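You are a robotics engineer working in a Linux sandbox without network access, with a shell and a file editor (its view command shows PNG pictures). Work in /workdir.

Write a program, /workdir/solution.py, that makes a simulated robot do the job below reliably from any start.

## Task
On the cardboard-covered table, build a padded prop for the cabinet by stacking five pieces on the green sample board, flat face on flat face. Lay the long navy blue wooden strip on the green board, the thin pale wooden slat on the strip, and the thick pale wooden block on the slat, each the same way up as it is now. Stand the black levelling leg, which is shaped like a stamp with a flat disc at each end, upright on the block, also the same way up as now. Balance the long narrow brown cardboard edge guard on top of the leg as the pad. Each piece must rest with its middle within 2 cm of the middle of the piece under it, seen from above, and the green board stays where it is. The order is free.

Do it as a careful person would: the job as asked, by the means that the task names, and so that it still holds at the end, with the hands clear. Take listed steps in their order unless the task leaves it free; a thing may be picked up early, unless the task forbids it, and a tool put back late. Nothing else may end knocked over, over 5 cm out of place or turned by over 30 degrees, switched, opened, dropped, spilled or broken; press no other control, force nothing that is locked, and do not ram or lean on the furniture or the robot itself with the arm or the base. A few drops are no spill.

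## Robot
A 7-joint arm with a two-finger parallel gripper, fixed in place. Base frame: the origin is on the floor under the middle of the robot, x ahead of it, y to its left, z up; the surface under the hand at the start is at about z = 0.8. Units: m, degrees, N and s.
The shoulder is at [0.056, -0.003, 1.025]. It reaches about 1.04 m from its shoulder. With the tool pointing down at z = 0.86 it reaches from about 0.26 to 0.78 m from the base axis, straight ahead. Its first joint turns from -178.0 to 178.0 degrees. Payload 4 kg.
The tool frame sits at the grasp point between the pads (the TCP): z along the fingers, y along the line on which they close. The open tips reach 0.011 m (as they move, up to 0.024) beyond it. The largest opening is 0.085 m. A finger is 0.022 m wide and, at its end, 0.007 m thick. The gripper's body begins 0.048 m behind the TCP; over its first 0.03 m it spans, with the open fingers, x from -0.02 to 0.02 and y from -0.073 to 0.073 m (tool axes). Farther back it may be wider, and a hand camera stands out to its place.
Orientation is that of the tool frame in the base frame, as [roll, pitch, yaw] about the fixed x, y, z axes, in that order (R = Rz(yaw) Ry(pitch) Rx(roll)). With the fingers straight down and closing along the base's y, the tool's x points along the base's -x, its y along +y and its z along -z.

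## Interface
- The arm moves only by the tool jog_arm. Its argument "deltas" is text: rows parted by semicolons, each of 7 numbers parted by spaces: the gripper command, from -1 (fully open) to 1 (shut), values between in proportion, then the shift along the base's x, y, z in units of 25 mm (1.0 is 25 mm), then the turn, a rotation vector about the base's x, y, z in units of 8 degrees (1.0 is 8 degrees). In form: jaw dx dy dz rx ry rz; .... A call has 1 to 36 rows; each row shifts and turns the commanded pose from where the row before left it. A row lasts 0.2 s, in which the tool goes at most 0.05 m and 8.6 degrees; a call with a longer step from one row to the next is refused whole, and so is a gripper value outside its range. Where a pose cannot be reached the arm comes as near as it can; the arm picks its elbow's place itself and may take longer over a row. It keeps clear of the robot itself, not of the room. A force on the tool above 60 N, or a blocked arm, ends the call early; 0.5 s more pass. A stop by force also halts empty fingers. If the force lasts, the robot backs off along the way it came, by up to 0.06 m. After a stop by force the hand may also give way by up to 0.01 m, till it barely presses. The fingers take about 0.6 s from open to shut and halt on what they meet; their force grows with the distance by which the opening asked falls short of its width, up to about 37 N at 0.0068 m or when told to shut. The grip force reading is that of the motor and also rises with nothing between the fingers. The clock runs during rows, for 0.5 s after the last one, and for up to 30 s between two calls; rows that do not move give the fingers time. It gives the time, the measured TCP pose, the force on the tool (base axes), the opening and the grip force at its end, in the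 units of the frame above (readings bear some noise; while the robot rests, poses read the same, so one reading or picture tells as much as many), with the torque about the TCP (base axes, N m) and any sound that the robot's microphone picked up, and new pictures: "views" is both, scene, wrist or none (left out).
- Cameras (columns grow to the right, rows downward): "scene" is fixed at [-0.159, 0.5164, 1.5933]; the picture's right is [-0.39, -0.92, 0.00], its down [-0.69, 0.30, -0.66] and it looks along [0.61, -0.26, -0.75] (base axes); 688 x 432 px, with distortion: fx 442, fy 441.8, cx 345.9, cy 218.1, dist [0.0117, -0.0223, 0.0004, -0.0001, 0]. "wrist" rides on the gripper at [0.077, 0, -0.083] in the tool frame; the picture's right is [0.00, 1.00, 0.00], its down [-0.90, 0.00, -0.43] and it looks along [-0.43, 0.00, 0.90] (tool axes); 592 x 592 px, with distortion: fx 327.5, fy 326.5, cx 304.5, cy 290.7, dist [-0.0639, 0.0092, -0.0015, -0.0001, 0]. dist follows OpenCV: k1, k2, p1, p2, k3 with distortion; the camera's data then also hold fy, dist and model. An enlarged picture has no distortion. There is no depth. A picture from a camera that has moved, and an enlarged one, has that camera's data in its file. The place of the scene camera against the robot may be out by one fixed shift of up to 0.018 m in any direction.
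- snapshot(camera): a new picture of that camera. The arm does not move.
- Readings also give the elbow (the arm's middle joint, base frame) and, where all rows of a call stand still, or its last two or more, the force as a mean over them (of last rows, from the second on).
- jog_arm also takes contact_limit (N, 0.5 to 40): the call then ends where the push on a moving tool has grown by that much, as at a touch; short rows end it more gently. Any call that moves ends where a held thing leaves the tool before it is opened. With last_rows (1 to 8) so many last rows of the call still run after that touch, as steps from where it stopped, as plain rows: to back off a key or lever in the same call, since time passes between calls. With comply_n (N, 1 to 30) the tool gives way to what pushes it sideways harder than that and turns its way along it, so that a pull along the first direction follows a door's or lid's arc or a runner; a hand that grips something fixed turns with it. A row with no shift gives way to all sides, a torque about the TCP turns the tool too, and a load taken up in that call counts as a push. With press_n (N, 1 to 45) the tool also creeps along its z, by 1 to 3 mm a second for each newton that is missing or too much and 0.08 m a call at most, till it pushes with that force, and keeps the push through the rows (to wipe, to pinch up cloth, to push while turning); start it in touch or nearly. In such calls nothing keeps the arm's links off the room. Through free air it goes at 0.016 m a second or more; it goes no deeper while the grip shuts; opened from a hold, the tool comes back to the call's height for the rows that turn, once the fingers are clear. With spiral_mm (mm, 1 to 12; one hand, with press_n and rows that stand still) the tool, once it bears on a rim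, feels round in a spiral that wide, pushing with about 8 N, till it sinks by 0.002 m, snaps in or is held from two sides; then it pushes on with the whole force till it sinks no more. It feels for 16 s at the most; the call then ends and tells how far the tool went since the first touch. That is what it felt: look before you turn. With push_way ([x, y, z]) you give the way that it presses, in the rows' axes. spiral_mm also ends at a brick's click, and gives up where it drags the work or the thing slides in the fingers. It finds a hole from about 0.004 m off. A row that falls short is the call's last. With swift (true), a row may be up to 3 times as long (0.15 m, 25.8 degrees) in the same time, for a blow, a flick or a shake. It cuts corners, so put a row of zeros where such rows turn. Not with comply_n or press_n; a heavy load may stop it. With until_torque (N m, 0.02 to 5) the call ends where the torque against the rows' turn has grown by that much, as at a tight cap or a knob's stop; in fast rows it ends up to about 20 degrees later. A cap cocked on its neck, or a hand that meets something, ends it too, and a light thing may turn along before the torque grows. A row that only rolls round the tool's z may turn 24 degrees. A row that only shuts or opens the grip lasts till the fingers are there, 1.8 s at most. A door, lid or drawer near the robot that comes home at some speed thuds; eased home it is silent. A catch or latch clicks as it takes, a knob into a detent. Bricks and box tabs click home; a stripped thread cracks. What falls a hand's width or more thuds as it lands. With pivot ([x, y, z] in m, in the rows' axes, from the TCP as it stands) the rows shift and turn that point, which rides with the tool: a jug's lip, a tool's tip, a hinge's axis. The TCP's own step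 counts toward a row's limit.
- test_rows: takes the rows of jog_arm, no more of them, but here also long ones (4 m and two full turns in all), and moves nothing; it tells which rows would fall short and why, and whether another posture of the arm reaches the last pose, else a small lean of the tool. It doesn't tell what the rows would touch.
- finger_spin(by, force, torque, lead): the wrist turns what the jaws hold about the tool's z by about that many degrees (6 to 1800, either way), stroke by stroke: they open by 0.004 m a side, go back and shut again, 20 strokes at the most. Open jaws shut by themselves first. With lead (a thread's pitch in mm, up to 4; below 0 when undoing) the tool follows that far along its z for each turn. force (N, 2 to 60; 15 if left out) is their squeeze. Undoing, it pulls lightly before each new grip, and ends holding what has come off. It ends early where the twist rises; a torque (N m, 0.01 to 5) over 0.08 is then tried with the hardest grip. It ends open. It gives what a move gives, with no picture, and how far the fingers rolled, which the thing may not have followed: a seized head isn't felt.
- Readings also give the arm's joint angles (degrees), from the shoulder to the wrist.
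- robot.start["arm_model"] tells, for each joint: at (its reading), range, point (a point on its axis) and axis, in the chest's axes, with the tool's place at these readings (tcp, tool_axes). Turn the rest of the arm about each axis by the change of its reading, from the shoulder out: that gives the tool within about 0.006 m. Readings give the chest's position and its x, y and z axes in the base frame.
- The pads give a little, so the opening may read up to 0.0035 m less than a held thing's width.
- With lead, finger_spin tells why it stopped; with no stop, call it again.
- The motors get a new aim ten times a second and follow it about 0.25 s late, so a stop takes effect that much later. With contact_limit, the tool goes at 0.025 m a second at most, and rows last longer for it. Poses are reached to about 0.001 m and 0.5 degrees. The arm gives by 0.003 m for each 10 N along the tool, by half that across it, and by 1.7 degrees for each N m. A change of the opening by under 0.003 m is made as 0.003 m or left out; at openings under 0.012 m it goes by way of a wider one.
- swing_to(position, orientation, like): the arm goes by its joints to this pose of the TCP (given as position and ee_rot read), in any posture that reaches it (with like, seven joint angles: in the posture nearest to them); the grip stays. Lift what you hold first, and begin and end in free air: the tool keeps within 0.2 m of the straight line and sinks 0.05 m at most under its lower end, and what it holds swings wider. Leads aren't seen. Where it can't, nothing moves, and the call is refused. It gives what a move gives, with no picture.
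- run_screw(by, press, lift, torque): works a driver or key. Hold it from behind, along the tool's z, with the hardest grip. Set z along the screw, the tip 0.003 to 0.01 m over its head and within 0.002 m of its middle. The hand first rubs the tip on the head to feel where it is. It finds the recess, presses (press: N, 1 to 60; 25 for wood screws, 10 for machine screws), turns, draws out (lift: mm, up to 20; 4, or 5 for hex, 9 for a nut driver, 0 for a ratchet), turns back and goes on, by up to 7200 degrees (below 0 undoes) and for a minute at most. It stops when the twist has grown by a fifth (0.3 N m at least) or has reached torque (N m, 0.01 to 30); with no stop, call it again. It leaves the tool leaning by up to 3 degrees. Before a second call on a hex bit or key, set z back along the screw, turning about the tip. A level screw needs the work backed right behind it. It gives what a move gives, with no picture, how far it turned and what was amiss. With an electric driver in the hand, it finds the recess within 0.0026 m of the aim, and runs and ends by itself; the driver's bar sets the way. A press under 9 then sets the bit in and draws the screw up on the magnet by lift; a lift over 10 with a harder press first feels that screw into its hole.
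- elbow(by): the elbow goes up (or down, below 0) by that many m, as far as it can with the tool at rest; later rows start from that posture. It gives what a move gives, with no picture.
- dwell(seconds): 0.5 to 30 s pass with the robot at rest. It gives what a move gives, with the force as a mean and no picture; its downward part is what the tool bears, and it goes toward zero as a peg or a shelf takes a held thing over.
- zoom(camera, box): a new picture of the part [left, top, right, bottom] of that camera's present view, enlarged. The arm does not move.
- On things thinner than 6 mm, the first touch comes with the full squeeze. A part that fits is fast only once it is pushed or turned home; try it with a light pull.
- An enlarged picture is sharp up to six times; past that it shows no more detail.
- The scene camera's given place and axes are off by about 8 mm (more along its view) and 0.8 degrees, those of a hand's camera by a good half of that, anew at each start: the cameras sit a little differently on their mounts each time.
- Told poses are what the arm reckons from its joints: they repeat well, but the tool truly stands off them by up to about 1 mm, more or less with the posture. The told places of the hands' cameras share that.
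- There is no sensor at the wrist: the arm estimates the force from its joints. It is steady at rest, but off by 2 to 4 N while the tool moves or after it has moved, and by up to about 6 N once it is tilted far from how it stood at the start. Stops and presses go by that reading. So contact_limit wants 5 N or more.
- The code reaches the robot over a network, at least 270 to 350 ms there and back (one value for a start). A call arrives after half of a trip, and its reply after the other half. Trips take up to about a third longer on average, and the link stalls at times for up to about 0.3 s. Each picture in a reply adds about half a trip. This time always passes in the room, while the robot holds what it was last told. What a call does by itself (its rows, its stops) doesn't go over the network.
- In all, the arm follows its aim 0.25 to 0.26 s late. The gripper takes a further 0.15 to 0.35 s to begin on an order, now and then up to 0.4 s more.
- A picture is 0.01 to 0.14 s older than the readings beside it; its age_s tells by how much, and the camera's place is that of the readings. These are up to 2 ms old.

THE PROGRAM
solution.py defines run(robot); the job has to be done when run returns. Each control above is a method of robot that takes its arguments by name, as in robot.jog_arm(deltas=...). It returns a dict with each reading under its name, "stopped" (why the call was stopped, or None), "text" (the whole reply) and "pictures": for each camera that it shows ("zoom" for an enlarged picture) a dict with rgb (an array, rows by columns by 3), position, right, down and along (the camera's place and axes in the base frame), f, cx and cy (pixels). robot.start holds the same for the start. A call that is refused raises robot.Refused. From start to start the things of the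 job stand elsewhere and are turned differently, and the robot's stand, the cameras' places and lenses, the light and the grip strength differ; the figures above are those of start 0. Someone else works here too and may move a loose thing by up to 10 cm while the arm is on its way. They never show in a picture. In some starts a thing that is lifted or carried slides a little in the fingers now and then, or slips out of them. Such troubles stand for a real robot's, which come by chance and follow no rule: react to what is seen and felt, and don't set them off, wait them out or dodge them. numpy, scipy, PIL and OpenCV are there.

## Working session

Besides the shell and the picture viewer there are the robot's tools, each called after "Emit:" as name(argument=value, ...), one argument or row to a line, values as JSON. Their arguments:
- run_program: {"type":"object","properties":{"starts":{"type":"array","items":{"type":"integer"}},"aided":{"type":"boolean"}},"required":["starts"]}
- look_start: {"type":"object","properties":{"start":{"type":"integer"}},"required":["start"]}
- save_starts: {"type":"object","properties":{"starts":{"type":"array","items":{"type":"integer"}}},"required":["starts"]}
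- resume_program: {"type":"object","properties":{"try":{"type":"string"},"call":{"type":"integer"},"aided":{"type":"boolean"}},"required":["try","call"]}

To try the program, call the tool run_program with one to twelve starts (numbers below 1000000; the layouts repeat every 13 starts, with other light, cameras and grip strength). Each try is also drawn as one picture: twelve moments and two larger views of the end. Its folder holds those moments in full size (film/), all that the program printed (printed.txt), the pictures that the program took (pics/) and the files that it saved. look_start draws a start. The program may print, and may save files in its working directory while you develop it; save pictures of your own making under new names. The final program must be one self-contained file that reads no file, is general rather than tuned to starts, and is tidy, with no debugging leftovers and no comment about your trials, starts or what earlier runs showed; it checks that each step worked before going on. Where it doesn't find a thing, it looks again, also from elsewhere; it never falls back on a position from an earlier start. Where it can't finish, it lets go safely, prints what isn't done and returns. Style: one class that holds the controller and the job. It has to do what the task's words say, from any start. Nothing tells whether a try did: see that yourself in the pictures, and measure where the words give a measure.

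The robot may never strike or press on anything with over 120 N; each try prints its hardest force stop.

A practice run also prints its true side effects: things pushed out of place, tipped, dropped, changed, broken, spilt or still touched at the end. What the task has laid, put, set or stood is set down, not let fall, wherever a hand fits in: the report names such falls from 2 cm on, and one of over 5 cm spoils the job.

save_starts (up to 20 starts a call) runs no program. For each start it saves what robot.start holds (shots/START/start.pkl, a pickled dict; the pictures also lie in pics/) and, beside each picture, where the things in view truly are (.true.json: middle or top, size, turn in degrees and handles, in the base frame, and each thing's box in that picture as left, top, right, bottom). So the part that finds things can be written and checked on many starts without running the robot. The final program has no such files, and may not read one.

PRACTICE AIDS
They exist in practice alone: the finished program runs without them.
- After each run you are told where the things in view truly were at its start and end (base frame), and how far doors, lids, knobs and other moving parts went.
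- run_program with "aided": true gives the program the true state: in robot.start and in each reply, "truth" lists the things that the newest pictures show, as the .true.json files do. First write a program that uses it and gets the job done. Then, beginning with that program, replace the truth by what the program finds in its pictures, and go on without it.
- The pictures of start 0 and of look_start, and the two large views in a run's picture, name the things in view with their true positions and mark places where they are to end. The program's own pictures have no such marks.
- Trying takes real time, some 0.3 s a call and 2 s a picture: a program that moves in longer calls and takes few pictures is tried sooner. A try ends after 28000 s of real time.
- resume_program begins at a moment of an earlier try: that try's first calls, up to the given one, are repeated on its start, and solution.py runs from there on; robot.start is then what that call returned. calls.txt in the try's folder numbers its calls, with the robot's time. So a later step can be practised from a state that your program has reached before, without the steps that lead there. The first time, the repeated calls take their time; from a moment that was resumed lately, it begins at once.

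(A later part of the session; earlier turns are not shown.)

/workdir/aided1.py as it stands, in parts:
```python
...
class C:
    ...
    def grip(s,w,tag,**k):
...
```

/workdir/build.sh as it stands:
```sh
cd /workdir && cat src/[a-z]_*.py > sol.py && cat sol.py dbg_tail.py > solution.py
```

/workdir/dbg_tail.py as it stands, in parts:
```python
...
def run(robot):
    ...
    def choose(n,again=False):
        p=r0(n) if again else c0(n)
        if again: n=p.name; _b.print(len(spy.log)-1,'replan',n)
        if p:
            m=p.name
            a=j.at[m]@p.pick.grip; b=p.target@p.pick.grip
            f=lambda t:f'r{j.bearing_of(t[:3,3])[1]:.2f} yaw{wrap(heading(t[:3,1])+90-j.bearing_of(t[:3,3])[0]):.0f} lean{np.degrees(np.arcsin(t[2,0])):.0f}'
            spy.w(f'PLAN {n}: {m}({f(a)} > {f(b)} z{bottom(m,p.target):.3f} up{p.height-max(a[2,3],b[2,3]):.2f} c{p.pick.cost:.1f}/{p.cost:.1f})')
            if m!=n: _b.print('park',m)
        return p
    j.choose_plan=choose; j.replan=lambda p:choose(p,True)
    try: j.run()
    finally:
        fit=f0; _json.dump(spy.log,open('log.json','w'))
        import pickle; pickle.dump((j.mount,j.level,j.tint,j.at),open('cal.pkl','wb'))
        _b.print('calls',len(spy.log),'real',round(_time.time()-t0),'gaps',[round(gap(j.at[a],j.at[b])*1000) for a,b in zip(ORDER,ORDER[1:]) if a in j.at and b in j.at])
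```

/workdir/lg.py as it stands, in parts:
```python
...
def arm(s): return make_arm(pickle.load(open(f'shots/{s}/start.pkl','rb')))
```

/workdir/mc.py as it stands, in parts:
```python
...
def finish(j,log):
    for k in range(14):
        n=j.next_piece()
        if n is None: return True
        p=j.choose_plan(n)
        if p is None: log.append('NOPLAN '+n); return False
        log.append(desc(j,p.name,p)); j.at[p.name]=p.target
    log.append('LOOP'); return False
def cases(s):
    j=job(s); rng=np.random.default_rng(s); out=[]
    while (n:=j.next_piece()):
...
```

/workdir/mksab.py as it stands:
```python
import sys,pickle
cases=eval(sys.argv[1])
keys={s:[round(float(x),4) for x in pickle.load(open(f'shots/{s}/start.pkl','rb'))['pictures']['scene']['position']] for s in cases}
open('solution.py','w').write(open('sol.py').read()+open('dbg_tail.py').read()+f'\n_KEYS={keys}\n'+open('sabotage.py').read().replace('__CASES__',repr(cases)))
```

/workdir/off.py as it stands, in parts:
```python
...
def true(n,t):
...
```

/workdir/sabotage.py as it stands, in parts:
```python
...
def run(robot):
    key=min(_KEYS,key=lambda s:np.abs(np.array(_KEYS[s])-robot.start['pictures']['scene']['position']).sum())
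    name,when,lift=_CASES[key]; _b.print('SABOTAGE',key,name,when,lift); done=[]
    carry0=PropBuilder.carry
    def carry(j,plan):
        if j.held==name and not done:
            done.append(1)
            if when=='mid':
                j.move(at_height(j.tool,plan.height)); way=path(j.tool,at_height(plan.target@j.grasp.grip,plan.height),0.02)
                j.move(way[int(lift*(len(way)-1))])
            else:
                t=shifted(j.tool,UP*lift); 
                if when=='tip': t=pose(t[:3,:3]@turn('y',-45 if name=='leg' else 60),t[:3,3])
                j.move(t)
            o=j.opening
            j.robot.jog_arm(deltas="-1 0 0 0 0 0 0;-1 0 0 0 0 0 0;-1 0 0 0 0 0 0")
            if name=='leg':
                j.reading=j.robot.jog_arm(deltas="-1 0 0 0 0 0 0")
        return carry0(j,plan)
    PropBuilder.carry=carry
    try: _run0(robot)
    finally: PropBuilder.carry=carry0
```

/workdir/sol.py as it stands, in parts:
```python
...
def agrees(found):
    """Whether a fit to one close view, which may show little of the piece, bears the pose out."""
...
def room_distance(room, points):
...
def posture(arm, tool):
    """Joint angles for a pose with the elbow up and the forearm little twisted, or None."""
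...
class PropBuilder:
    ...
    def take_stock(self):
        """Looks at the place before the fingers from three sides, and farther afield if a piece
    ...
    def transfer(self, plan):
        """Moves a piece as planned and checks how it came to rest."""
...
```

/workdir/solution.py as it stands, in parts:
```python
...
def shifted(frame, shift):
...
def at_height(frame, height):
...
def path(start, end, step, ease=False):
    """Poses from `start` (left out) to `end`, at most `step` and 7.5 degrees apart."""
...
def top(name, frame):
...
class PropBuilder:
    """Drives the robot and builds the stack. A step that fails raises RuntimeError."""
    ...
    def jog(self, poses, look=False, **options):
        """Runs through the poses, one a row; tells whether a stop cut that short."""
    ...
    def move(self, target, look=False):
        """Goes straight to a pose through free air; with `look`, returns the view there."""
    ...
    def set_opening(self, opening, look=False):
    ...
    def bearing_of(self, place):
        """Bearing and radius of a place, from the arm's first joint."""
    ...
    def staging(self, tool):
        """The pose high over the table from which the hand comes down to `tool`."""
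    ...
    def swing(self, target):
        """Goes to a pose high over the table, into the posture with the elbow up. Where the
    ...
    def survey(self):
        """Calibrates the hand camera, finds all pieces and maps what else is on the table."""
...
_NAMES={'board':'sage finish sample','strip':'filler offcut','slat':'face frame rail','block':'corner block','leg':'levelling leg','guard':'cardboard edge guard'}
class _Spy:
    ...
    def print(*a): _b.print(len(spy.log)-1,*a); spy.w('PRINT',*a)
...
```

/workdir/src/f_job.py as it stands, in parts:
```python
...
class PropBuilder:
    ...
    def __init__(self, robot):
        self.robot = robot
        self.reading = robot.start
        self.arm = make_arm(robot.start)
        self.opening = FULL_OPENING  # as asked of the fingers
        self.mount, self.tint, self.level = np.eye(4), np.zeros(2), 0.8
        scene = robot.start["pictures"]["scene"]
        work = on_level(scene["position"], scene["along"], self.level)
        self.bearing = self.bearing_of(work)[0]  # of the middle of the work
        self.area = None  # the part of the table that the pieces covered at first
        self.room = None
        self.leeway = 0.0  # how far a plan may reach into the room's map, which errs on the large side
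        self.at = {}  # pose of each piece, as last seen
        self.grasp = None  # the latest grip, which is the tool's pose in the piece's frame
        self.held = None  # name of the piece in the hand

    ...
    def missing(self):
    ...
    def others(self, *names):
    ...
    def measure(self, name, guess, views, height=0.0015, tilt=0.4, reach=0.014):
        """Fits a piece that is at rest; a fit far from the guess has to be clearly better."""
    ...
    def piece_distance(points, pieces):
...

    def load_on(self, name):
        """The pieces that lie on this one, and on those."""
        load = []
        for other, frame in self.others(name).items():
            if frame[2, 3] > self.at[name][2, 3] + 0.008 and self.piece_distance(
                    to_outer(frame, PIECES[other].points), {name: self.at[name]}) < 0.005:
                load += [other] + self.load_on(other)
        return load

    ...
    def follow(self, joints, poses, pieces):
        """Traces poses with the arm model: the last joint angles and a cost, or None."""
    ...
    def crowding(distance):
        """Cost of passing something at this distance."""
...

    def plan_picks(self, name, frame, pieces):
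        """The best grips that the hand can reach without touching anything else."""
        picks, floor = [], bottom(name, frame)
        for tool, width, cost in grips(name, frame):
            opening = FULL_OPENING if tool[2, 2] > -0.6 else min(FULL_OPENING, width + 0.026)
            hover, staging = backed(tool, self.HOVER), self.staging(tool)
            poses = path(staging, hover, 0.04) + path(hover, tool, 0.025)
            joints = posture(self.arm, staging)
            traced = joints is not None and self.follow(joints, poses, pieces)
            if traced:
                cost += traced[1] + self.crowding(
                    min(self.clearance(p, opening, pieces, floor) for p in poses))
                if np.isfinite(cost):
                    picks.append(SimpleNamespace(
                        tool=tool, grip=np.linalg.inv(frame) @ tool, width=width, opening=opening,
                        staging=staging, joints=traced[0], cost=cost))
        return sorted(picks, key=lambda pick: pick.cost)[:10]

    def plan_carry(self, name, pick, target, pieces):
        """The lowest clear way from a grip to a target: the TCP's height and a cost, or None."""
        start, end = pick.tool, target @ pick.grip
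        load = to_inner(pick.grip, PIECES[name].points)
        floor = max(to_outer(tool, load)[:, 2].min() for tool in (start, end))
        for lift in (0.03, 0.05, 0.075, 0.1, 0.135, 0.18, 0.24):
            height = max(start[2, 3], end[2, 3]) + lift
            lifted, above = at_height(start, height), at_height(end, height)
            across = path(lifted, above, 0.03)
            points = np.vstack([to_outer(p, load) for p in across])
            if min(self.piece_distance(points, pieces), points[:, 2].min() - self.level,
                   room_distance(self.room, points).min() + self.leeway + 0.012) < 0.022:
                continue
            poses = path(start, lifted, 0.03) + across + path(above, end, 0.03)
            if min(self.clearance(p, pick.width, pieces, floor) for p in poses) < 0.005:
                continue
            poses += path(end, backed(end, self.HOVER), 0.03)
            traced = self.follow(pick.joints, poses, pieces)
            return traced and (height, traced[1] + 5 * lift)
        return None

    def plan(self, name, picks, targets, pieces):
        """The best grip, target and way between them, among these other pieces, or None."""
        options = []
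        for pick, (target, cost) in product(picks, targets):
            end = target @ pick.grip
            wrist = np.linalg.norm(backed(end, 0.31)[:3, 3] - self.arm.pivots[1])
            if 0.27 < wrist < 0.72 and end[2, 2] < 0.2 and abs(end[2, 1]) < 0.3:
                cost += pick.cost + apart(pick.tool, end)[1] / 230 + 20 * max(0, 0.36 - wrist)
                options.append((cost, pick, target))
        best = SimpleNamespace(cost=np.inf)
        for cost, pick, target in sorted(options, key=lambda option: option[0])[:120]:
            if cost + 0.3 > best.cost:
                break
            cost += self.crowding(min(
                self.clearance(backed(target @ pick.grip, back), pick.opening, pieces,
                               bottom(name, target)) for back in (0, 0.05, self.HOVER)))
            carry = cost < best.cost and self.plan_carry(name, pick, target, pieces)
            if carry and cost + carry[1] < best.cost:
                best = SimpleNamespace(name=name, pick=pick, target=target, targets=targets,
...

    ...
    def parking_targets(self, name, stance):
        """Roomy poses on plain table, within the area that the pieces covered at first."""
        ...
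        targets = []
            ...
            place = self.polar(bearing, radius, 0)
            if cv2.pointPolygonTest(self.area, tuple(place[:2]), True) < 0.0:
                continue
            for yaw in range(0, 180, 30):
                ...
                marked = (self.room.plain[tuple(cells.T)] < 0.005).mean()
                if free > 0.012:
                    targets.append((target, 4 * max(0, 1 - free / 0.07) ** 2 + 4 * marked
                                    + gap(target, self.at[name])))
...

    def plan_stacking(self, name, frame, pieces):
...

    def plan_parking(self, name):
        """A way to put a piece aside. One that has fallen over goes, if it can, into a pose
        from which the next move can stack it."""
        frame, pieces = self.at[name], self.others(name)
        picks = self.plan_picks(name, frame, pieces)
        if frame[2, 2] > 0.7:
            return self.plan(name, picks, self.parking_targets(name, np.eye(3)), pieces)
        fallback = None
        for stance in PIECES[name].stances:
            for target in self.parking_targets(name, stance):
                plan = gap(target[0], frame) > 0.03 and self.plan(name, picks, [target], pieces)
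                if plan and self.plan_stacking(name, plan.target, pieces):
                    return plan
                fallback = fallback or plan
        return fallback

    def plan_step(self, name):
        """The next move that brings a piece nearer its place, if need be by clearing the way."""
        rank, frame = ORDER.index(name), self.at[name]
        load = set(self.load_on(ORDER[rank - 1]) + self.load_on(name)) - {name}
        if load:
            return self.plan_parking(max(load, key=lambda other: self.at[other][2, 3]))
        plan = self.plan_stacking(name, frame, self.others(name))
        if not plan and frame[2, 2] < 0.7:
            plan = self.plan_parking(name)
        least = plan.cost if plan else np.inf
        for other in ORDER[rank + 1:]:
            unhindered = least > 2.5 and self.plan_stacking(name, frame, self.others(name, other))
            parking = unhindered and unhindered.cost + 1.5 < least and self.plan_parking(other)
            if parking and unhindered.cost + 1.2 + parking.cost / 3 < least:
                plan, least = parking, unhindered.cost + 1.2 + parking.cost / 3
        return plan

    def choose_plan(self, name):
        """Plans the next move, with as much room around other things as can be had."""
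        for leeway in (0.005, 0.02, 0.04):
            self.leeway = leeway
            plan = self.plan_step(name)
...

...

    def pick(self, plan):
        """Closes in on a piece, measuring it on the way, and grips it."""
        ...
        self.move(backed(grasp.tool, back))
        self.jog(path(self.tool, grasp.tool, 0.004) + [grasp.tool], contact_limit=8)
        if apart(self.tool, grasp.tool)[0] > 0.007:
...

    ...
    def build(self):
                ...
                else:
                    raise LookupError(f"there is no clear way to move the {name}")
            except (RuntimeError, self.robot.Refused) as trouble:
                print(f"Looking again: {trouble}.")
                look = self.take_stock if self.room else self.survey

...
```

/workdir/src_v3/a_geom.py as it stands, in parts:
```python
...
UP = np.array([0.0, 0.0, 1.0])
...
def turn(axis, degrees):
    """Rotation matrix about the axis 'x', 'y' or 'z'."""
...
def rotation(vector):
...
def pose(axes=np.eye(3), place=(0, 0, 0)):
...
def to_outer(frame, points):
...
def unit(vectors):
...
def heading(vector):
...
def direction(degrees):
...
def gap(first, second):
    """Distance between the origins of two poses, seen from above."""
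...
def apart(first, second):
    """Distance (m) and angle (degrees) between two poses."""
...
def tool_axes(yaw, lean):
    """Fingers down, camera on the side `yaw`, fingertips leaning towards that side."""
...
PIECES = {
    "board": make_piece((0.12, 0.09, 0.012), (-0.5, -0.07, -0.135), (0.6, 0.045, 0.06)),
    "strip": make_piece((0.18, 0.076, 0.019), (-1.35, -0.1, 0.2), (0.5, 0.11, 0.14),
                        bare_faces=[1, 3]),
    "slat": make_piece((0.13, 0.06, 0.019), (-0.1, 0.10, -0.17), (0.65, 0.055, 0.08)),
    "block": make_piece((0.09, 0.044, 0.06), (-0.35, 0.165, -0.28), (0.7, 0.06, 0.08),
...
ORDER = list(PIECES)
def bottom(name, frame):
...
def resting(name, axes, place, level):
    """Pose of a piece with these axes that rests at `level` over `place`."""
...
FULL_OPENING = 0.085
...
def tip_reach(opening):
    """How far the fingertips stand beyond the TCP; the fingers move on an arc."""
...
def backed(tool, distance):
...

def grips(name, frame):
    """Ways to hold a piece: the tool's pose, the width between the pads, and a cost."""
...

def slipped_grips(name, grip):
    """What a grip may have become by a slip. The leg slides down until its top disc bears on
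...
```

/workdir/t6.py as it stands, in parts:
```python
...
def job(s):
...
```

View /workdir/v/a.png

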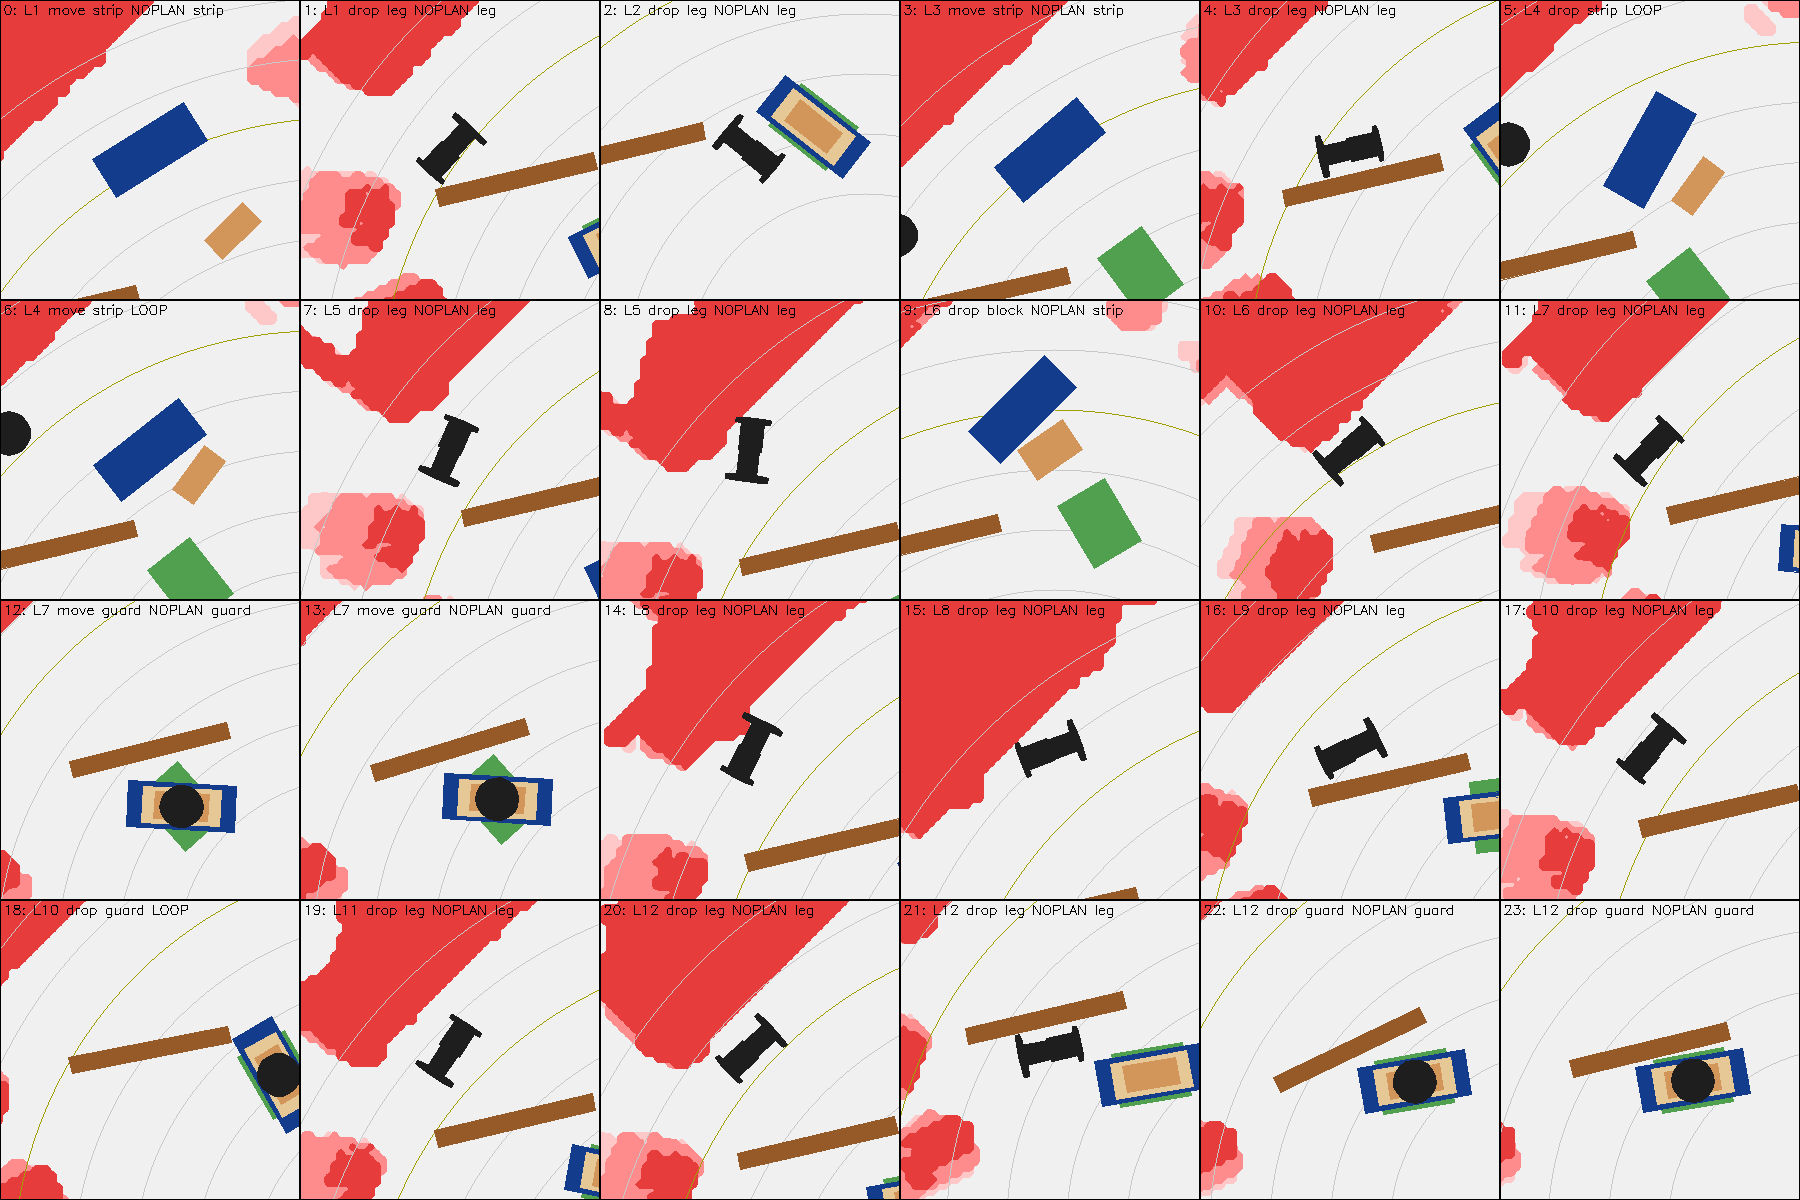

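```bash
cd /workdir && python3 - <<'E'
p='src/a_geom.py'; s=open(p).read()
def rep(a,b):
    global s
    assert s.count(a)==1,(s.count(a),a)
    s=s.replace(a,b)
i=s.index('def grips(name, frame):'); k=s.index('def slipped_grips')
s=s[:i]+'''def leg_grips(frame):
    """Ways to hold the leg by its stem: the tool's pose, the width between the pads, a cost."""
    middle, axis, options = frame[:3, 3], frame[:3, 2], []
    if axis[2] > 0.7:
        ways = [(direction(heading(middle) + a), abs(a) / 45) for a in range(-75, 76, 15)]
        leans = [(66, 0), (58, 0), (74, 0)]
    else:
        ways = [(rotation(axis * np.radians(a)) @ -UP, abs(a) / 20) for a in (0, -16, 16, -32, 32)]
        leans = list(product((58, 66, 74, 80, 92, 104, 116), (0, 180)))
    for (way, cost), (lean, flip) in product(ways, leans):
        across = unit(np.cross(axis, way))
        axes = np.c_[np.cross(across, axis), across, axis] @ tool_axes(0, lean) @ turn("z", flip)
        options.append((backed(pose(axes, middle + 0.016 * axis), 0.006), 0.04,
                        cost + abs(lean - 66) / 20))
    return options


def box_grips(name, frame, offsets):
    """Likewise for the other pieces, at `offsets` from the middle, in shares of their length."""
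    size, upright, options = PIECES[name].size, np.abs(frame[2, :3]).argmax(), []
    down = -np.sign(frame[2, upright]) * frame[:3, upright]
    best_lean = 36 if name == "guard" else 0  # so that the camera sees the guard's far end
    leans = (0, 12, 24, 36, 45, -15, -30, -45)
    for closing, sign, lean, offset in product(range(3), (1, -1), leans, offsets):
        if closing == upright or size[closing] > FULL_OPENING - 0.006:
            continue
        across, along = sign * frame[:3, closing], 3 - closing - upright
        axes = np.c_[np.cross(across, down), across, down] @ turn("y", lean)
        place = frame[:3, 3] + offset * size[along] * frame[:3, along]
        cos, corner = np.cos(np.radians(lean)), 0.011 * abs(np.sin(np.radians(lean)))
        depth = min((size[upright] / 2 - 0.003 - corner) / cos,
                    0.034 - (size[upright] / 2 + corner / 2) / cos)
        options.append((backed(pose(axes, place), tip_reach(size[closing]) - depth),
                        size[closing], abs(lean - best_lean) / 18 + 6 * abs(offset)))
    return options


'''+s[k:]
open(p,'w').write(s)

p='src/f_job.py'; s=open(p).read()
rep('''            if frame[2, 3] > self.at[name][2, 3] + 0.008 and self.piece_distance(
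                    to_outer(frame, PIECES[other].points), {name: self.at[name]}) < 0.005:
                load += [other] + self.load_on(other)
''','''            points = to_outer(frame, PIECES[other].points)
            sunk = np.vstack([points - depth * UP for depth in (0.004, 0.008, 0.012)])
            if (frame[2, 3] > self.at[name][2, 3] + 0.008
                    and self.piece_distance(sunk, {name: self.at[name]}) < -0.002):
                load += [other] + self.load_on(other)
''')
rep('''    def plan_picks(self, name, frame, pieces):
        """The best grips that the hand can reach without touching anything else."""
        picks, floor = [], bottom(name, frame)
        for tool, width, cost in grips(name, frame):
            opening = FULL_OPENING if tool[2, 2] > -0.6 else min(FULL_OPENING, width + 0.026)
''','''    def plan_picks(self, name, frame, pieces, offsets=(0,)):
        """The best grips that the hand can reach without touching anything else."""
        picks, floor = [], bottom(name, frame)
        for tool, width, cost in leg_grips(frame) if name == "leg" else box_grips(name, frame, offsets):
            cost += 2 * sum(np.less(apart(tool, failed), (0.015, 20)).all() for failed in self.failed)
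            opening = FULL_OPENING if tool[2, 2] > -0.6 else min(FULL_OPENING, width + 0.026)
            if self.leeway > 0.01:
                opening = min(opening, width + 0.013)
''')
rep("abs(end[2, 1]) < 0.3:","abs(end[2, 1]) < 0.7:")
rep('''        self.held = None  # name''','''        self.failed = []  # the tool's poses at grips that came to nothing
        self.held = None  # name''')
i=s.index('    def plan_parking(self, name):'); k=s.index('    def choose_plan')
s=s[:i]+'''    def plan_parking(self, name):
        """A way to put a piece aside."""
        frame, pieces = self.at[name], self.others(name)
        picks = self.plan_picks(name, frame, pieces, (0, -0.2, 0.2, -0.36, 0.36))
        return self.plan(name, picks, self.parking_targets(name, np.eye(3)), pieces)

    def plan_detour(self, name):
        """A way to put a piece aside that can't be stacked from where it lies, if possible
        into a pose from which it can."""
        frame, pieces = self.at[name], self.others(name)
        picks, fallback = self.plan_picks(name, frame, pieces, (0, -0.2, 0.2, -0.36, 0.36)), None
        for stance in PIECES[name].stances[:1 if frame[2, 2] > 0.7 else None]:
            for target in self.parking_targets(name, stance):
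                plan = self.plan(name, picks, [target], pieces)
                if plan and self.plan_stacking(name, plan.target, pieces):
                    return plan
                fallback = fallback or plan
        return fallback

    def plan_step(self, name):
        """The next move that brings a piece nearer its place, if need be by clearing the way."""
        rank, frame = ORDER.index(name), self.at[name]
        load = set(self.load_on(ORDER[rank - 1]) + self.load_on(name)) - {name}
        if load:
            return self.plan_parking(max(load, key=lambda other: self.at[other][2, 3]))
        plan = self.plan_stacking(name, frame, self.others(name))
        least = plan.cost if plan else np.inf
        for other in ORDER[rank + 1:]:
            unhindered = least > 2.5 and self.plan_stacking(name, frame, self.others(name, other))
            parking = unhindered and unhindered.cost + 1.5 < least and self.plan_parking(other)
            after = parking and self.plan_stacking(
                name, frame, {**self.others(name), other: parking.target})
            if after and after.cost + 1.2 + parking.cost / 3 < least:
                plan, least = parking, after.cost + 1.2 + parking.cost / 3
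        return plan or self.plan_detour(name)

'''+s[k:]
rep('''                if free > 0.012:
''','''                if free > 0.012 and gap(target, self.at[name]) > 0.03:
''')
open(p,'w').write(s)
E
sh build.sh; export OMP_NUM_THREADS=1 OPENBLAS_NUM_THREADS=1; time python3 mc.py v/mc1.pkl v/mc0.pkl 2>v/mc1.err; cat v/mc1.err; python3 mcv.py v/mc1.pkl
```

```text
drop strip 1 fail 0 max time 4 max moves 6
drop block 1 fail 0 max time 13 max moves 7
drop leg 14 fail 0 max time 13 max moves 3
drop guard 3 fail 0 max time 2 max moves 2
move strip 3 fail 1 max time 6 max moves 6
move guard 2 fail 0 max time 2 max moves 2
1 move strip False 4 NOPLAN strip
3 drop leg True 6 3
1 drop leg True 5 3
4 drop strip True 4 6
2 drop leg True 3 2
4 move strip True 6 6
3 move strip True 4 6
5 drop leg True 4 2
5 drop leg True 5 3
7 move guard True 2 2
7 move guard True 2 2
8 drop leg True 3 2
8 drop leg True 5 3
6 drop block True 13 7
6 drop leg True 7 2
9 drop leg True 9 3
7 drop leg True 2 2
12 drop leg True 2 2
10 drop leg True 13 3
10 drop guard True 0 1
12 drop leg True 13 3
12 drop guard True 2 2
12 drop guard True 2 2
11 drop leg True 4 2
real	1m34.027s
user	3m2.862s
sys	0m0.804s
```

View /workdir/v/a.png

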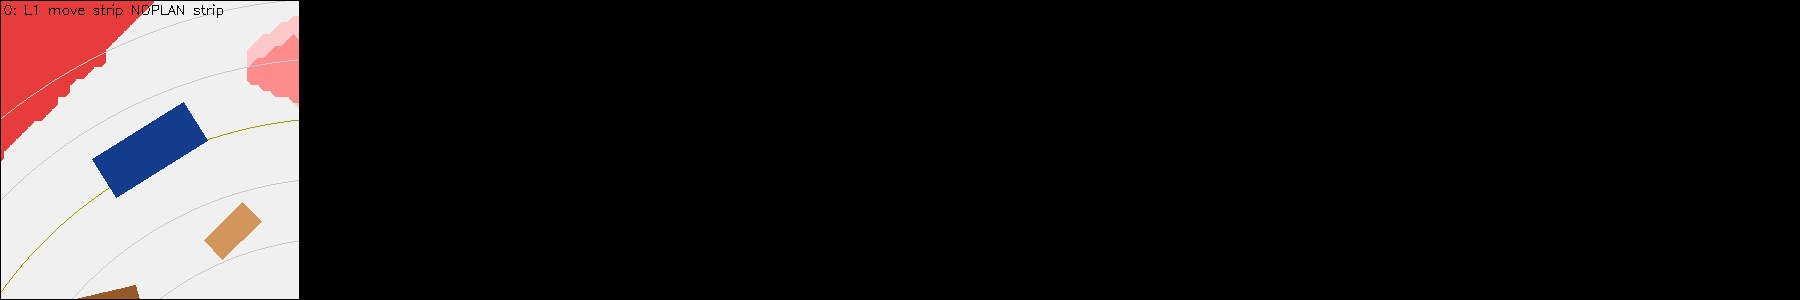

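```bash
cd /workdir && cat > probe_drag.py <<'E'

def _build(j):
    j.survey()
    for name,lean,way,force in (('strip',30,180,8),('slat',0,90,8),('guard',20,180,6),('block',20,180,8)):
        frame=j.at[name]; b=j.bearing_of(frame[:3,3])[0]
        tool=backed(pose(tool_axes(b,lean),at_height(frame,top(name,frame))[:3,3]),tip_reach(0))
        j.swing(j.staging(tool)); j.set_opening(0); j.move(backed(tool,0.1)); j.move(shifted(tool,0.015*UP))
        j.jog(path(j.tool,shifted(tool,-0.006*UP),0.001),contact_limit=force)
        a=j.tool; r=j.robot.dwell(seconds=0.5); print(name,'touch',(a-tool)[2,3].round(4),r['ft_force'])
        shift=0.04*direction(b+way)
        j.jog(path(j.tool,shifted(j.tool,-0.002*UP),0.001)+path(shifted(j.tool,-0.002*UP),shifted(j.tool,shift-0.002*UP),0.004)); print(j.reading['ft_force'],j.reading['stopped'])
        v=j.move(backed(j.tool,0.1),look=True); t=[x for x in j.reading['truth'] if x['name']==_NAMES[name]][0]
        print(name,'asked',shift.round(3),'went',(t['centre']-frame[:3,3]).round(3),t['yaw'],heading(frame[:3,0]).round(),t['tilt'])
PropBuilder.build=_build
E
sh build.sh; cat probe_drag.py >> solution.py
```

```text
(no output)
```

Emit:
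run_program(
  starts=[10,37],
  aided=true,
)

```text
start 10: the program ran to its end; ended at 164 s after 52 calls; force stops 0; side effects: none; picture: runs/017_start10/film.png
truly, at the start (base frame, m): filler offcut middle [0.605, 0.36, 0.809], turned -45.0 degrees; sage finish sample middle [0.387, 0.257, 0.806], turned 120.0 degrees; face frame rail middle [0.194, 0.527, 0.809], turned 45.0 degrees; corner block middle [0.498, 0.168, 0.83], turned -45.0 degrees; levelling leg middle [0.479, 0.646, 0.855], turned 158.0 degrees; cardboard edge guard middle [0.424, 0.497, 0.813], turned -77.0 degrees
truly, at the end (base frame, m): filler offcut middle [0.575, 0.339, 0.809], turned -45.0 degrees; sage finish sample middle [0.387, 0.257, 0.806], turned 120.0 degrees; face frame rail middle [0.159, 0.535, 0.809], turned 41.0 degrees; corner block middle [0.489, 0.176, 0.83], turned -45.0 degrees; levelling leg middle [0.479, 0.646, 0.855], turned 158.0 degrees; cardboard edge guard middle [0.4, 0.465, 0.813], turned -81.0 degrees; compact drill direction switch middle [0.492, -0.181, 0.951], slid to 0.0 (shut 0.0, open 0.008); compact drill middle [0.462, -0.216, 0.93], turned -135.0 degrees; impact driver middle [0.711, 0.115, 0.832], turned 125.0 degrees
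truly, parts that move: impact driver trigger slides from 0 (shut) to 8 (open) mm: -0 at the start, -0 to -0 on the way, -0 at the end; impact driver direction switch slides from 0 (shut) to 8 (open) mm: 0 at the start, 0 to 0 on the way, 0 at the end; compact drill direction switch slides from 0 (shut) to 8 (open) mm: 0 at the start, 0 to 0 on the way, 0 at the end
21 strip touch 0.0047 [0.7, -1.4, 2.1]
22 [2.8, 0.8, 2.5] None
23 strip asked [-0.033 -0.022  0.   ] went [-0.033 -0.021  0.   ] -45.0 135.0 0
30 slat touch -0.0005 [0.7, 0.5, 3.0]
31 [1.4, -0.9, 4.7] None
32 slat asked [-0.039  0.01   0.   ] went [-0.038  0.007  0.001] 41.0 135.0 90
39 guard touch 0.0036 [1.1, 0.8, 0.4]
40 [2.3, 0.9, 3.8] None
41 guard asked [-0.024 -0.032  0.   ] went [-0.027 -0.032  0.001] -81.0 103.0 0
48 block touch 0.0028 [0.4, -0.1, 1.4]
49 [1.1, -0.2, 0.4] None
50 block asked [-0.037 -0.014  0.   ] went [-0.011  0.009  0.   ] -45.0 135.0 0
52 Not done: the strip is not on the board; the slat is not on the strip; the block is not on the slat; the leg is not on the block; the guard is not on the leg.
calls 53 real 511 gaps [241, 444, 471, 480, 160]

start 37: the program ran to its end; ended at 160 s after 52 calls; force stops 0; side effects: none; picture: runs/017_start37/film.png
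truly, at the start (base frame, m): filler offcut middle [0.654, 0.301, 0.809], turned -45.0 degrees; sage finish sample middle [0.377, 0.269, 0.806], turned -10.0 degrees; face frame rail middle [0.23, 0.492, 0.809], turned 45.0 degrees; corner block middle [0.617, 0.214, 0.83], turned -45.0 degrees; levelling leg middle [0.555, 0.592, 0.855], turned 166.0 degrees; cardboard edge guard middle [0.473, 0.446, 0.813], turned -77.0 degrees
truly, at the end (base frame, m): filler offcut middle [0.633, 0.288, 0.809], turned -48.0 degrees; sage finish sample middle [0.377, 0.269, 0.806], turned -10.0 degrees; face frame rail middle [0.193, 0.505, 0.809], turned 45.0 degrees; corner block middle [0.572, 0.194, 0.83], turned -31.0 degrees; levelling leg middle [0.555, 0.592, 0.855], turned 166.0 degrees; cardboard edge guard middle [0.476, 0.438, 0.813], turned -77.0 degrees; impact driver trigger middle [0.749, 0.057, 0.832], slid to -0.0 (shut 0.0, open 0.008); impact driver direction switch middle [0.754, 0.031, 0.835], slid to 0.0 (shut 0.0, open 0.008); impact driver middle [0.746, 0.08, 0.832], turned 125.0 degrees; compact drill middle [0.498, -0.252, 0.93], turned -135.0 degrees
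truly, parts that move: impact driver trigger slides from 0 (shut) to 8 (open) mm: -0 at the start, -0 to -0 on the way, -0 at the end; impact driver direction switch slides from 0 (shut) to 8 (open) mm: 0 at the start, 0 to 0 on the way, 0 at the end; compact drill direction switch slides from 0 (shut) to 8 (open) mm: 0 at the start, 0 to 0 on the way, 0 at the end
21 strip touch 0.0075 [-0.4, -0.6, 0.6]
22 [0.6, 0.9, 3.6] None
23 strip asked [-0.036 -0.018  0.   ] went [-0.022 -0.013  0.003] -48.0 135.0 0
30 slat touch -0.0004 [-0.8, 0.2, -0.2]
31 [0.7, 0.2, 4.2] None
32 slat asked [-0.038  0.013  0.   ] went [-0.036  0.014  0.001] 45.0 135.0 90
39 guard touch 0.0049 [-1.6, -0.6, 0.7]
40 [-1.3, -1.3, -0.9] None
41 guard asked [-0.027 -0.029  0.   ] went [ 0.003 -0.008  0.003] -77.0 103.0 0
48 block touch 0.0038 [-0.4, -0.4, 0.3]
49 [1.0, 0.6, 1.7] None
50 block asked [-0.037 -0.014  0.   ] went [-0.045 -0.02   0.001] -31.0 135.0 0
52 Not done: the strip is not on the board; the slat is not on the strip; the block is not on the slat; the leg is not on the block; the guard is not on the leg.
calls 53 real 503 gaps [278, 466, 476, 383, 167]
```

```bash
cd /workdir && python3 - <<'E'
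p='src/f_job.py'; s=open(p).read()
def rep(a,b):
    global s
    assert s.count(a)==1,(s.count(a),a)
    s=s.replace(a,b)
i=s.index('    def plan_picks('); k=s.index('    def plan_carry(')
s=s[:i]+'''    def plan_reach(self, tool, opening, pieces, floor):
        """Traces the way down to a pose: the joint angles there and a cost, which may be inf."""
        hover, staging = backed(tool, self.HOVER), self.staging(tool)
        poses = path(staging, hover, 0.04) + path(hover, tool, 0.025)
        joints = posture(self.arm, staging)
        traced = joints is not None and self.follow(joints, poses, pieces)
        if not traced:
            return None, np.inf
        clearance = min(self.clearance(p, opening, pieces, floor) for p in poses)
        repeats = sum(np.less(apart(tool, old), (0.015, 20)).all() for old in self.tried)
        return traced[0], traced[1] + self.crowding(clearance) + repeats

    def plan_picks(self, name, frame, pieces, offsets=(0,)):
        """The best grips that the hand can reach without touching anything else."""
        picks, floor = [], bottom(name, frame)
        grips = leg_grips(frame) if name == "leg" else box_grips(name, frame, offsets)
        for tool, width, cost in grips:
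            spare = 0.013 if self.leeway > 0.01 else 0.026 if tool[2, 2] < -0.6 else FULL_OPENING
            opening = min(FULL_OPENING, width + spare)
            joints, reach_cost = self.plan_reach(tool, opening, pieces, floor)
            if np.isfinite(reach_cost):
                picks.append(SimpleNamespace(tool=tool, grip=np.linalg.inv(frame) @ tool, width=width,
                                             opening=opening, joints=joints, cost=cost + reach_cost))
        return sorted(picks, key=lambda pick: pick.cost)[:10]

'''+s[k:]
rep("        self.failed = []  # the tool's poses at grips that came to nothing\n",
    "        self.tried = []  # the tool's poses at earlier grips; a second try prefers another\n")
rep('''    def choose_plan(self, name):''','''    def plan_drag(self, name):
        """A pose of the shut fingertips on top of a flat piece, and a shift of it along the
        table to where it can be gripped; or None."""
        frame, pieces = self.at[name], self.others(name)
        bearing, _ = self.bearing_of(frame[:3, 3])
        spot = at_height(frame, top(name, frame))[:3, 3]
        tools = [backed(pose(tool_axes(bearing + yaw, lean), spot), tip_reach(0))
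                 for lean in (0, 20, -20, 35, -35) for yaw in range(-150, 151, 30)]
        for distance, way in product((0.04, 0.07, 0.1), range(0, 360, 30)):
            shifts = np.linspace(0, distance, 5)[:, None] * direction(bearing + way)
            stops = [to_outer(shifted(frame, shift), PIECES[name].points) for shift in shifts]
            free = [min(self.piece_distance(points, pieces), room_distance(self.room, points).min())
                    for points in stops]
            inside = [self.inside_area(spot + shift) for shift in shifts]
            if (min(free) < min(free[0], 0.01) - 0.001 or inside[-1] < min(inside[0], 0)
                    or not self.plan_stacking(name, shifted(frame, shifts[-1]), pieces)):
                continue
            costs = [max(self.plan_reach(shifted(tool, shift), 0, pieces, spot[2])[1]
                         for shift in shifts[::2]) for tool in tools]
            if np.isfinite(min(costs)):
                return tools[np.argmin(costs)], shifts[-1]
        return None

    def choose_plan(self, name):''')
rep('''            if cv2.pointPolygonTest(self.area, tuple(place[:2]), True) < 0.0:
''','''            if self.inside_area(place) < 0:
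''')
rep('''    def load_on(self, name):''','''    def inside_area(self, place):
        """How far a place lies within the area that the pieces covered at first."""
        return cv2.pointPolygonTest(self.area, tuple(place[:2]), True)

    def load_on(self, name):''')
i=s.index('    def pick(self, plan):'); k=s.index('        self.jog(path(self.tool, grasp.tool, 0.004)')
s=s[:i]+'''    def approach(self, name, grip, opening, stops):
        """Closes in on a piece, measuring it at these distances from the grip; returns the
        tool's pose at the grip."""
        self.tried.append(self.at[name] @ grip)
        self.swing(self.staging(self.tried[-1]))
        self.set_opening(opening)
        for back in stops:
            before = self.at[name]
            view = self.move(backed(before @ grip, back), look=True)
            found = self.measure(name, before, [view])
            if not agrees(found) or (back < stops[0] and gap(before, found.frame) > 0.006):
                raise RuntimeError(f"the {name} is not where it was")
            self.at[name] = found.frame
        self.move(backed(self.at[name] @ grip, stops[-1]))
        return self.at[name] @ grip

    def drag(self, name):
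        """Draws a piece out of a tight or far spot by pressing on its top. False if it can't."""
        plan = name != "leg" and self.plan_drag(name)
        if plan:
            tool, shift = plan
            tool = self.approach(name, np.linalg.inv(self.at[name]) @ tool, 0, (self.HOVER, 0.03))
            if not self.jog(path(self.tool, shifted(tool, -0.006 * UP), 0.002), contact_limit=8):
                raise RuntimeError(f"the {name} is not where it was")
            self.jog(path(self.tool, shifted(self.tool, shift), 0.003), press_n=9, push_way=[0, 0, -1])
            self.at[name] = shifted(self.at[name], shift)
            self.move(backed(self.tool, 0.03))
        return bool(plan)

    def pick(self, plan):
        """Grips a piece and checks that it sits between the pads."""
        name = plan.name
        self.grasp = grasp = SimpleNamespace(**vars(plan.pick), height=plan.height)
        stops = (self.HOVER, 0.06) if name == "leg" else (self.HOVER, 0.075, 0.04)
        grasp.tool = self.approach(name, grasp.grip, grasp.opening, stops)
'''+s[k:]
rep('''                else:
                    raise LookupError(f"there is no clear way to move the {name}")
''','''                elif self.drag(name):
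                    look = self.take_stock
                else:
                    raise LookupError(f"there is no clear way to move the {name}")
''')
open(p,'w').write(s)
p='mc.py'; s=open(p).read()
rep("        if p is None: log.append('NOPLAN '+n); return False\n","""        if p is None:
            d=n!='leg' and j.plan_drag(n)
            if not d: log.append('NOPLAN '+n); return False
            log.append(f'drag {n} {d[1].round(3)}'); j.at[n]=shifted(j.at[n],d[1]); continue
""")
open(p,'w').write(s)
E
sh build.sh; export OMP_NUM_THREADS=1 OPENBLAS_NUM_THREADS=1; python3 mc.py v/mc2.pkl v/mc1.pkl
cat > t18.py <<'E'
from mc import *
import lg
for s in (1,2,5,8):
    L,cal=lg.load(f'runs/013_start{s}'); j=job(s); j.at=dict(cal[3])
    for n in j.missing():
        t=L[-1]['T'][n]; j.at[n]=true(n,t); print('filled',n,t)
    log=[]; t=time.time(); print(s,finish(j,log),log,round(time.time()-t))
E
python3 t18.py
```

```text
move strip 1 fail 0 max time 10 max moves 6
1 False ['NOPLAN leg'] 4
2 True ['leg(r0.78 yaw103 lean17 > r0.42 yaw98 lean-74 z0.91 up0.05 c3.0/3.8)', 'guard(r0.54 yaw57 lean36 > r0.42 yaw83 lean36 z1.01 up0.03 c0.0/0.2)'] 4
5 True ['guard(r0.54 yaw-128 lean24 > r0.53 yaw-66 lean24 z0.80 up0.03 c2.8/3.4)', 'guard(r0.56 yaw-61 lean24 > r0.40 yaw-55 lean24 z1.01 up0.03 c0.9/1.1)'] 2
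filled board {'name': 'sage finish sample', 'centre': [0.327, 0.296, 0.806], 'size': [0.09, 0.12, 0.012], 'yaw': -47.0, 'tilt': 0, 'foot_top_z': [0.8, 0.812]}
8 True ['slat(r0.40 yaw-30 lean0 > r0.42 yaw0 lean0 z0.80 up0.03 c4.9/5.3)', 'slat(r0.47 yaw0 lean0 > r0.40 yaw-5 lean0 z0.83 up0.03 c0.0/0.3)', 'block(r0.43 yaw-69 lean0 > r0.40 yaw-5 lean-0 z0.85 up0.03 c0.0/0.5)', 'leg(r0.80 yaw12 lean66 > r0.40 yaw86 lean66 z0.91 up0.03 c0.3/0.9)', 'guard(r0.60 yaw48 lean36 > r0.39 yaw56 lean36 z1.01 up0.03 c0.1/0.3)'] 51 move strip True 10 6
```

```bash
cd /workdir && cat > t19.py <<'E'
from mc import *
import lg
L,cal=lg.load('runs/013_start1'); j=job(1); j.at=dict(cal[3])
pickle.dump([((1,'drop','leg',j.at),False,['NOPLAN'],0)],open('v/x.pkl','wb'))
f=j.at['leg']; print(j.bearing_of(f[:3,3]),heading(f[:3,2]),f[2,3]); j.leeway=0.04; P=j.others('leg')
for tool,w,c in leg_grips(f):
    hover,st=backed(tool,.1),j.staging(tool); poses=path(st,hover,.04)+path(hover,tool,.025); q=posture(j.arm,st)
    tr=q is not None and j.follow(q,poses,P)
    wr=np.linalg.norm(backed(tool,.31)[:3,3]-j.arm.pivots[1])
    if wr<0.76: print(round(c,1),tool[:3,2].round(2),'wrist %.2f'%wr,bool(tr),min(j.clearance(p,.053,P,.8) for p in poses).round(3))
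E
python3 t19.py; python3 mcv.py v/x.pkl
```

```text
(np.float64(60.617814618913144), np.float64(0.8269866589572509)) 60.92462122511398 0.8318466057350875
2.5 [ 0.19  0.33 -0.92] wrist 0.73 False 0.035
2.5 [ 0.19  0.33 -0.92] wrist 0.73 False 0.035
3.3 [ 0.4   0.22 -0.89] wrist 0.74 False 0.029
3.3 [ 0.4   0.22 -0.89] wrist 0.74 False 0.029
3.3 [-0.03  0.46 -0.89] wrist 0.74 False 0.029
3.3 [-0.03  0.46 -0.89] wrist 0.74 False 0.029
4.1 [ 0.61  0.11 -0.79] wrist 0.74 False 0.012
4.1 [ 0.61  0.11 -0.79] wrist 0.74 False 0.012
4.1 [-0.23  0.57 -0.79] wrist 0.74 False 0.012
4.1 [-0.23  0.57 -0.79] wrist 0.74 False 0.012
```

View /workdir/v/a.png

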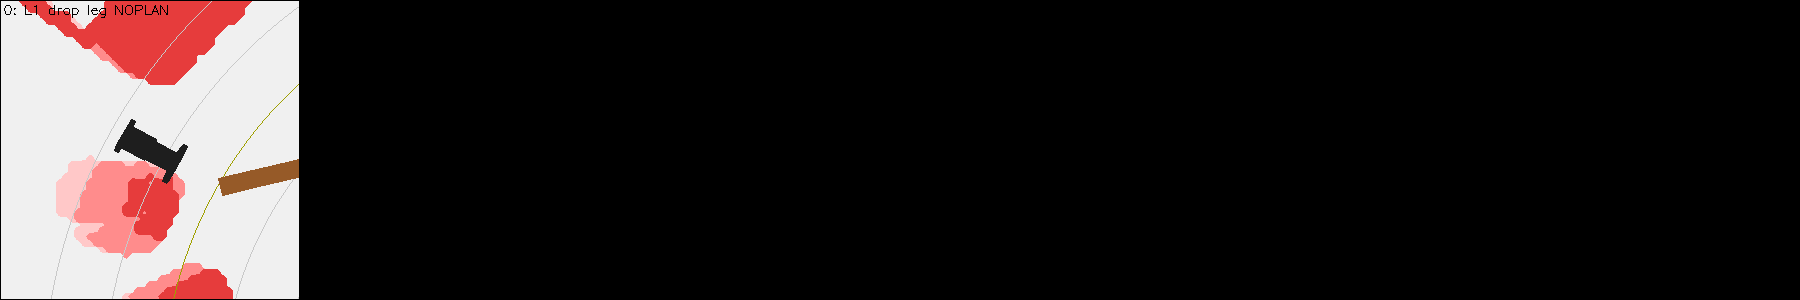

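```bash
cd /workdir && sed -i 's/(58, 66, 74, 80, 92, 104, 116), (0, 180)/(58, 66, 74, 80, 92, 104, 116, 126), (0, 180)/' src/a_geom.py && sh build.sh && OMP_NUM_THREADS=1 python3 t18.py | head -1 && python3 - <<'E'
p='/workdir/sabotage.py'; s=open(p).read()
s=s.replace('''    PropBuilder.carry=carry
''','''    choose0=PropBuilder.choose_plan
    def choose(j,n):
        if n==name and not done and when in('far','flush'):
            done.append(1); frame=j.at[n]; b,r=j.bearing_of(frame[:3,3])
            if when=='far':
                tool=backed(pose(tool_axes(b,30),at_height(frame,top(n,frame))[:3,3]),tip_reach(0))
                j.plan_drag=lambda n:(tool,(lift-r)*direction(b)); j.drag(n); del j.plan_drag
            else:
                j.leeway=0.02; below=j.at[ORDER[ORDER.index(n)-1]]; pieces=j.others(n); S=j.at['strip']
                side=np.sign(S[:3,1]@(frame-S)[:3,3])*S[:3,1]
                d=next(d for d in np.arange(.04,.2,.002) if min(j.piece_distance(to_outer(resting(n,S[:3,:3],S[:3,3]+d*side,j.level),PIECES[n].points),{k:j.at[k] for k in('board','strip')}),j.piece_distance(to_outer(j.at['board'],PIECES['board'].points),{n:resting(n,S[:3,:3],S[:3,3]+d*side,j.level)}))>0.002)
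                T=[(resting(n,turn('z',a)@S[:3,:3],S[:3,3]+(d+.05)*side,j.level),0) for a in(0,180)]
                j.transfer(j.plan(n,j.plan_picks(n,frame,pieces),T,pieces)); frame=j.at[n]
                tool=backed(pose(tool_axes(heading(side)+180 if side@direction(b)<0 else heading(side),0),at_height(frame,top(n,frame))[:3,3]),tip_reach(0))
                j.plan_drag=lambda n:(tool,-0.05*side); j.drag(n); del j.plan_drag
            j.take_stock()
        return choose0(j,n)
    PropBuilder.choose_plan=choose
    PropBuilder.carry=carry
''').replace("finally: PropBuilder.carry=carry0","finally: PropBuilder.carry=carry0; PropBuilder.choose_plan=choose0").replace("if j.held==name and not done:","if j.held==name and not done and when not in('far','flush'):")
open(p,'w').write(s)
p='/workdir/dbg_tail.py'; s=open(p).read()
s=s.replace("    j.choose_plan=choose;","""    d0=j.drag
    def drag(n): _b.print(len(spy.log)-1,'drag',n); return d0(n)
    j.drag=drag
    j.choose_plan=choose;""").replace("if m!=n: _b.print('park',m)","if bottom(m,p.target)<j.level+.005: _b.print(len(spy.log)-1,'park',m)")
open(p,'w').write(s)
E
python3 mksab.py "{1:('leg','tip',0.05),2:('leg','lift',0.1),5:('guard','mid',0.5),8:('slat','mid',0.7),3:('block','tip',0.05),14:('strip','far',0.75),16:('strip','far',0.76),4:('slat','flush',0),7:('slat','flush',0),18:('leg','lift',0.14),21:('leg','tip',0.05),12:('guard','mid',0.7)}"
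```

```text
1 True ['leg(r0.84 yaw0 lean32 > r0.49 yaw119 lean32 z0.80 up0.05 c4.0/5.2)', 'leg(r0.49 yaw-62 lean14 > r0.40 yaw100 lean-80 z0.91 up0.05 c1.1/3.7)', 'guard(r0.60 yaw52 lean24 > r0.40 yaw57 lean24 z1.01 up0.03 c0.7/0.8)'] 12
```

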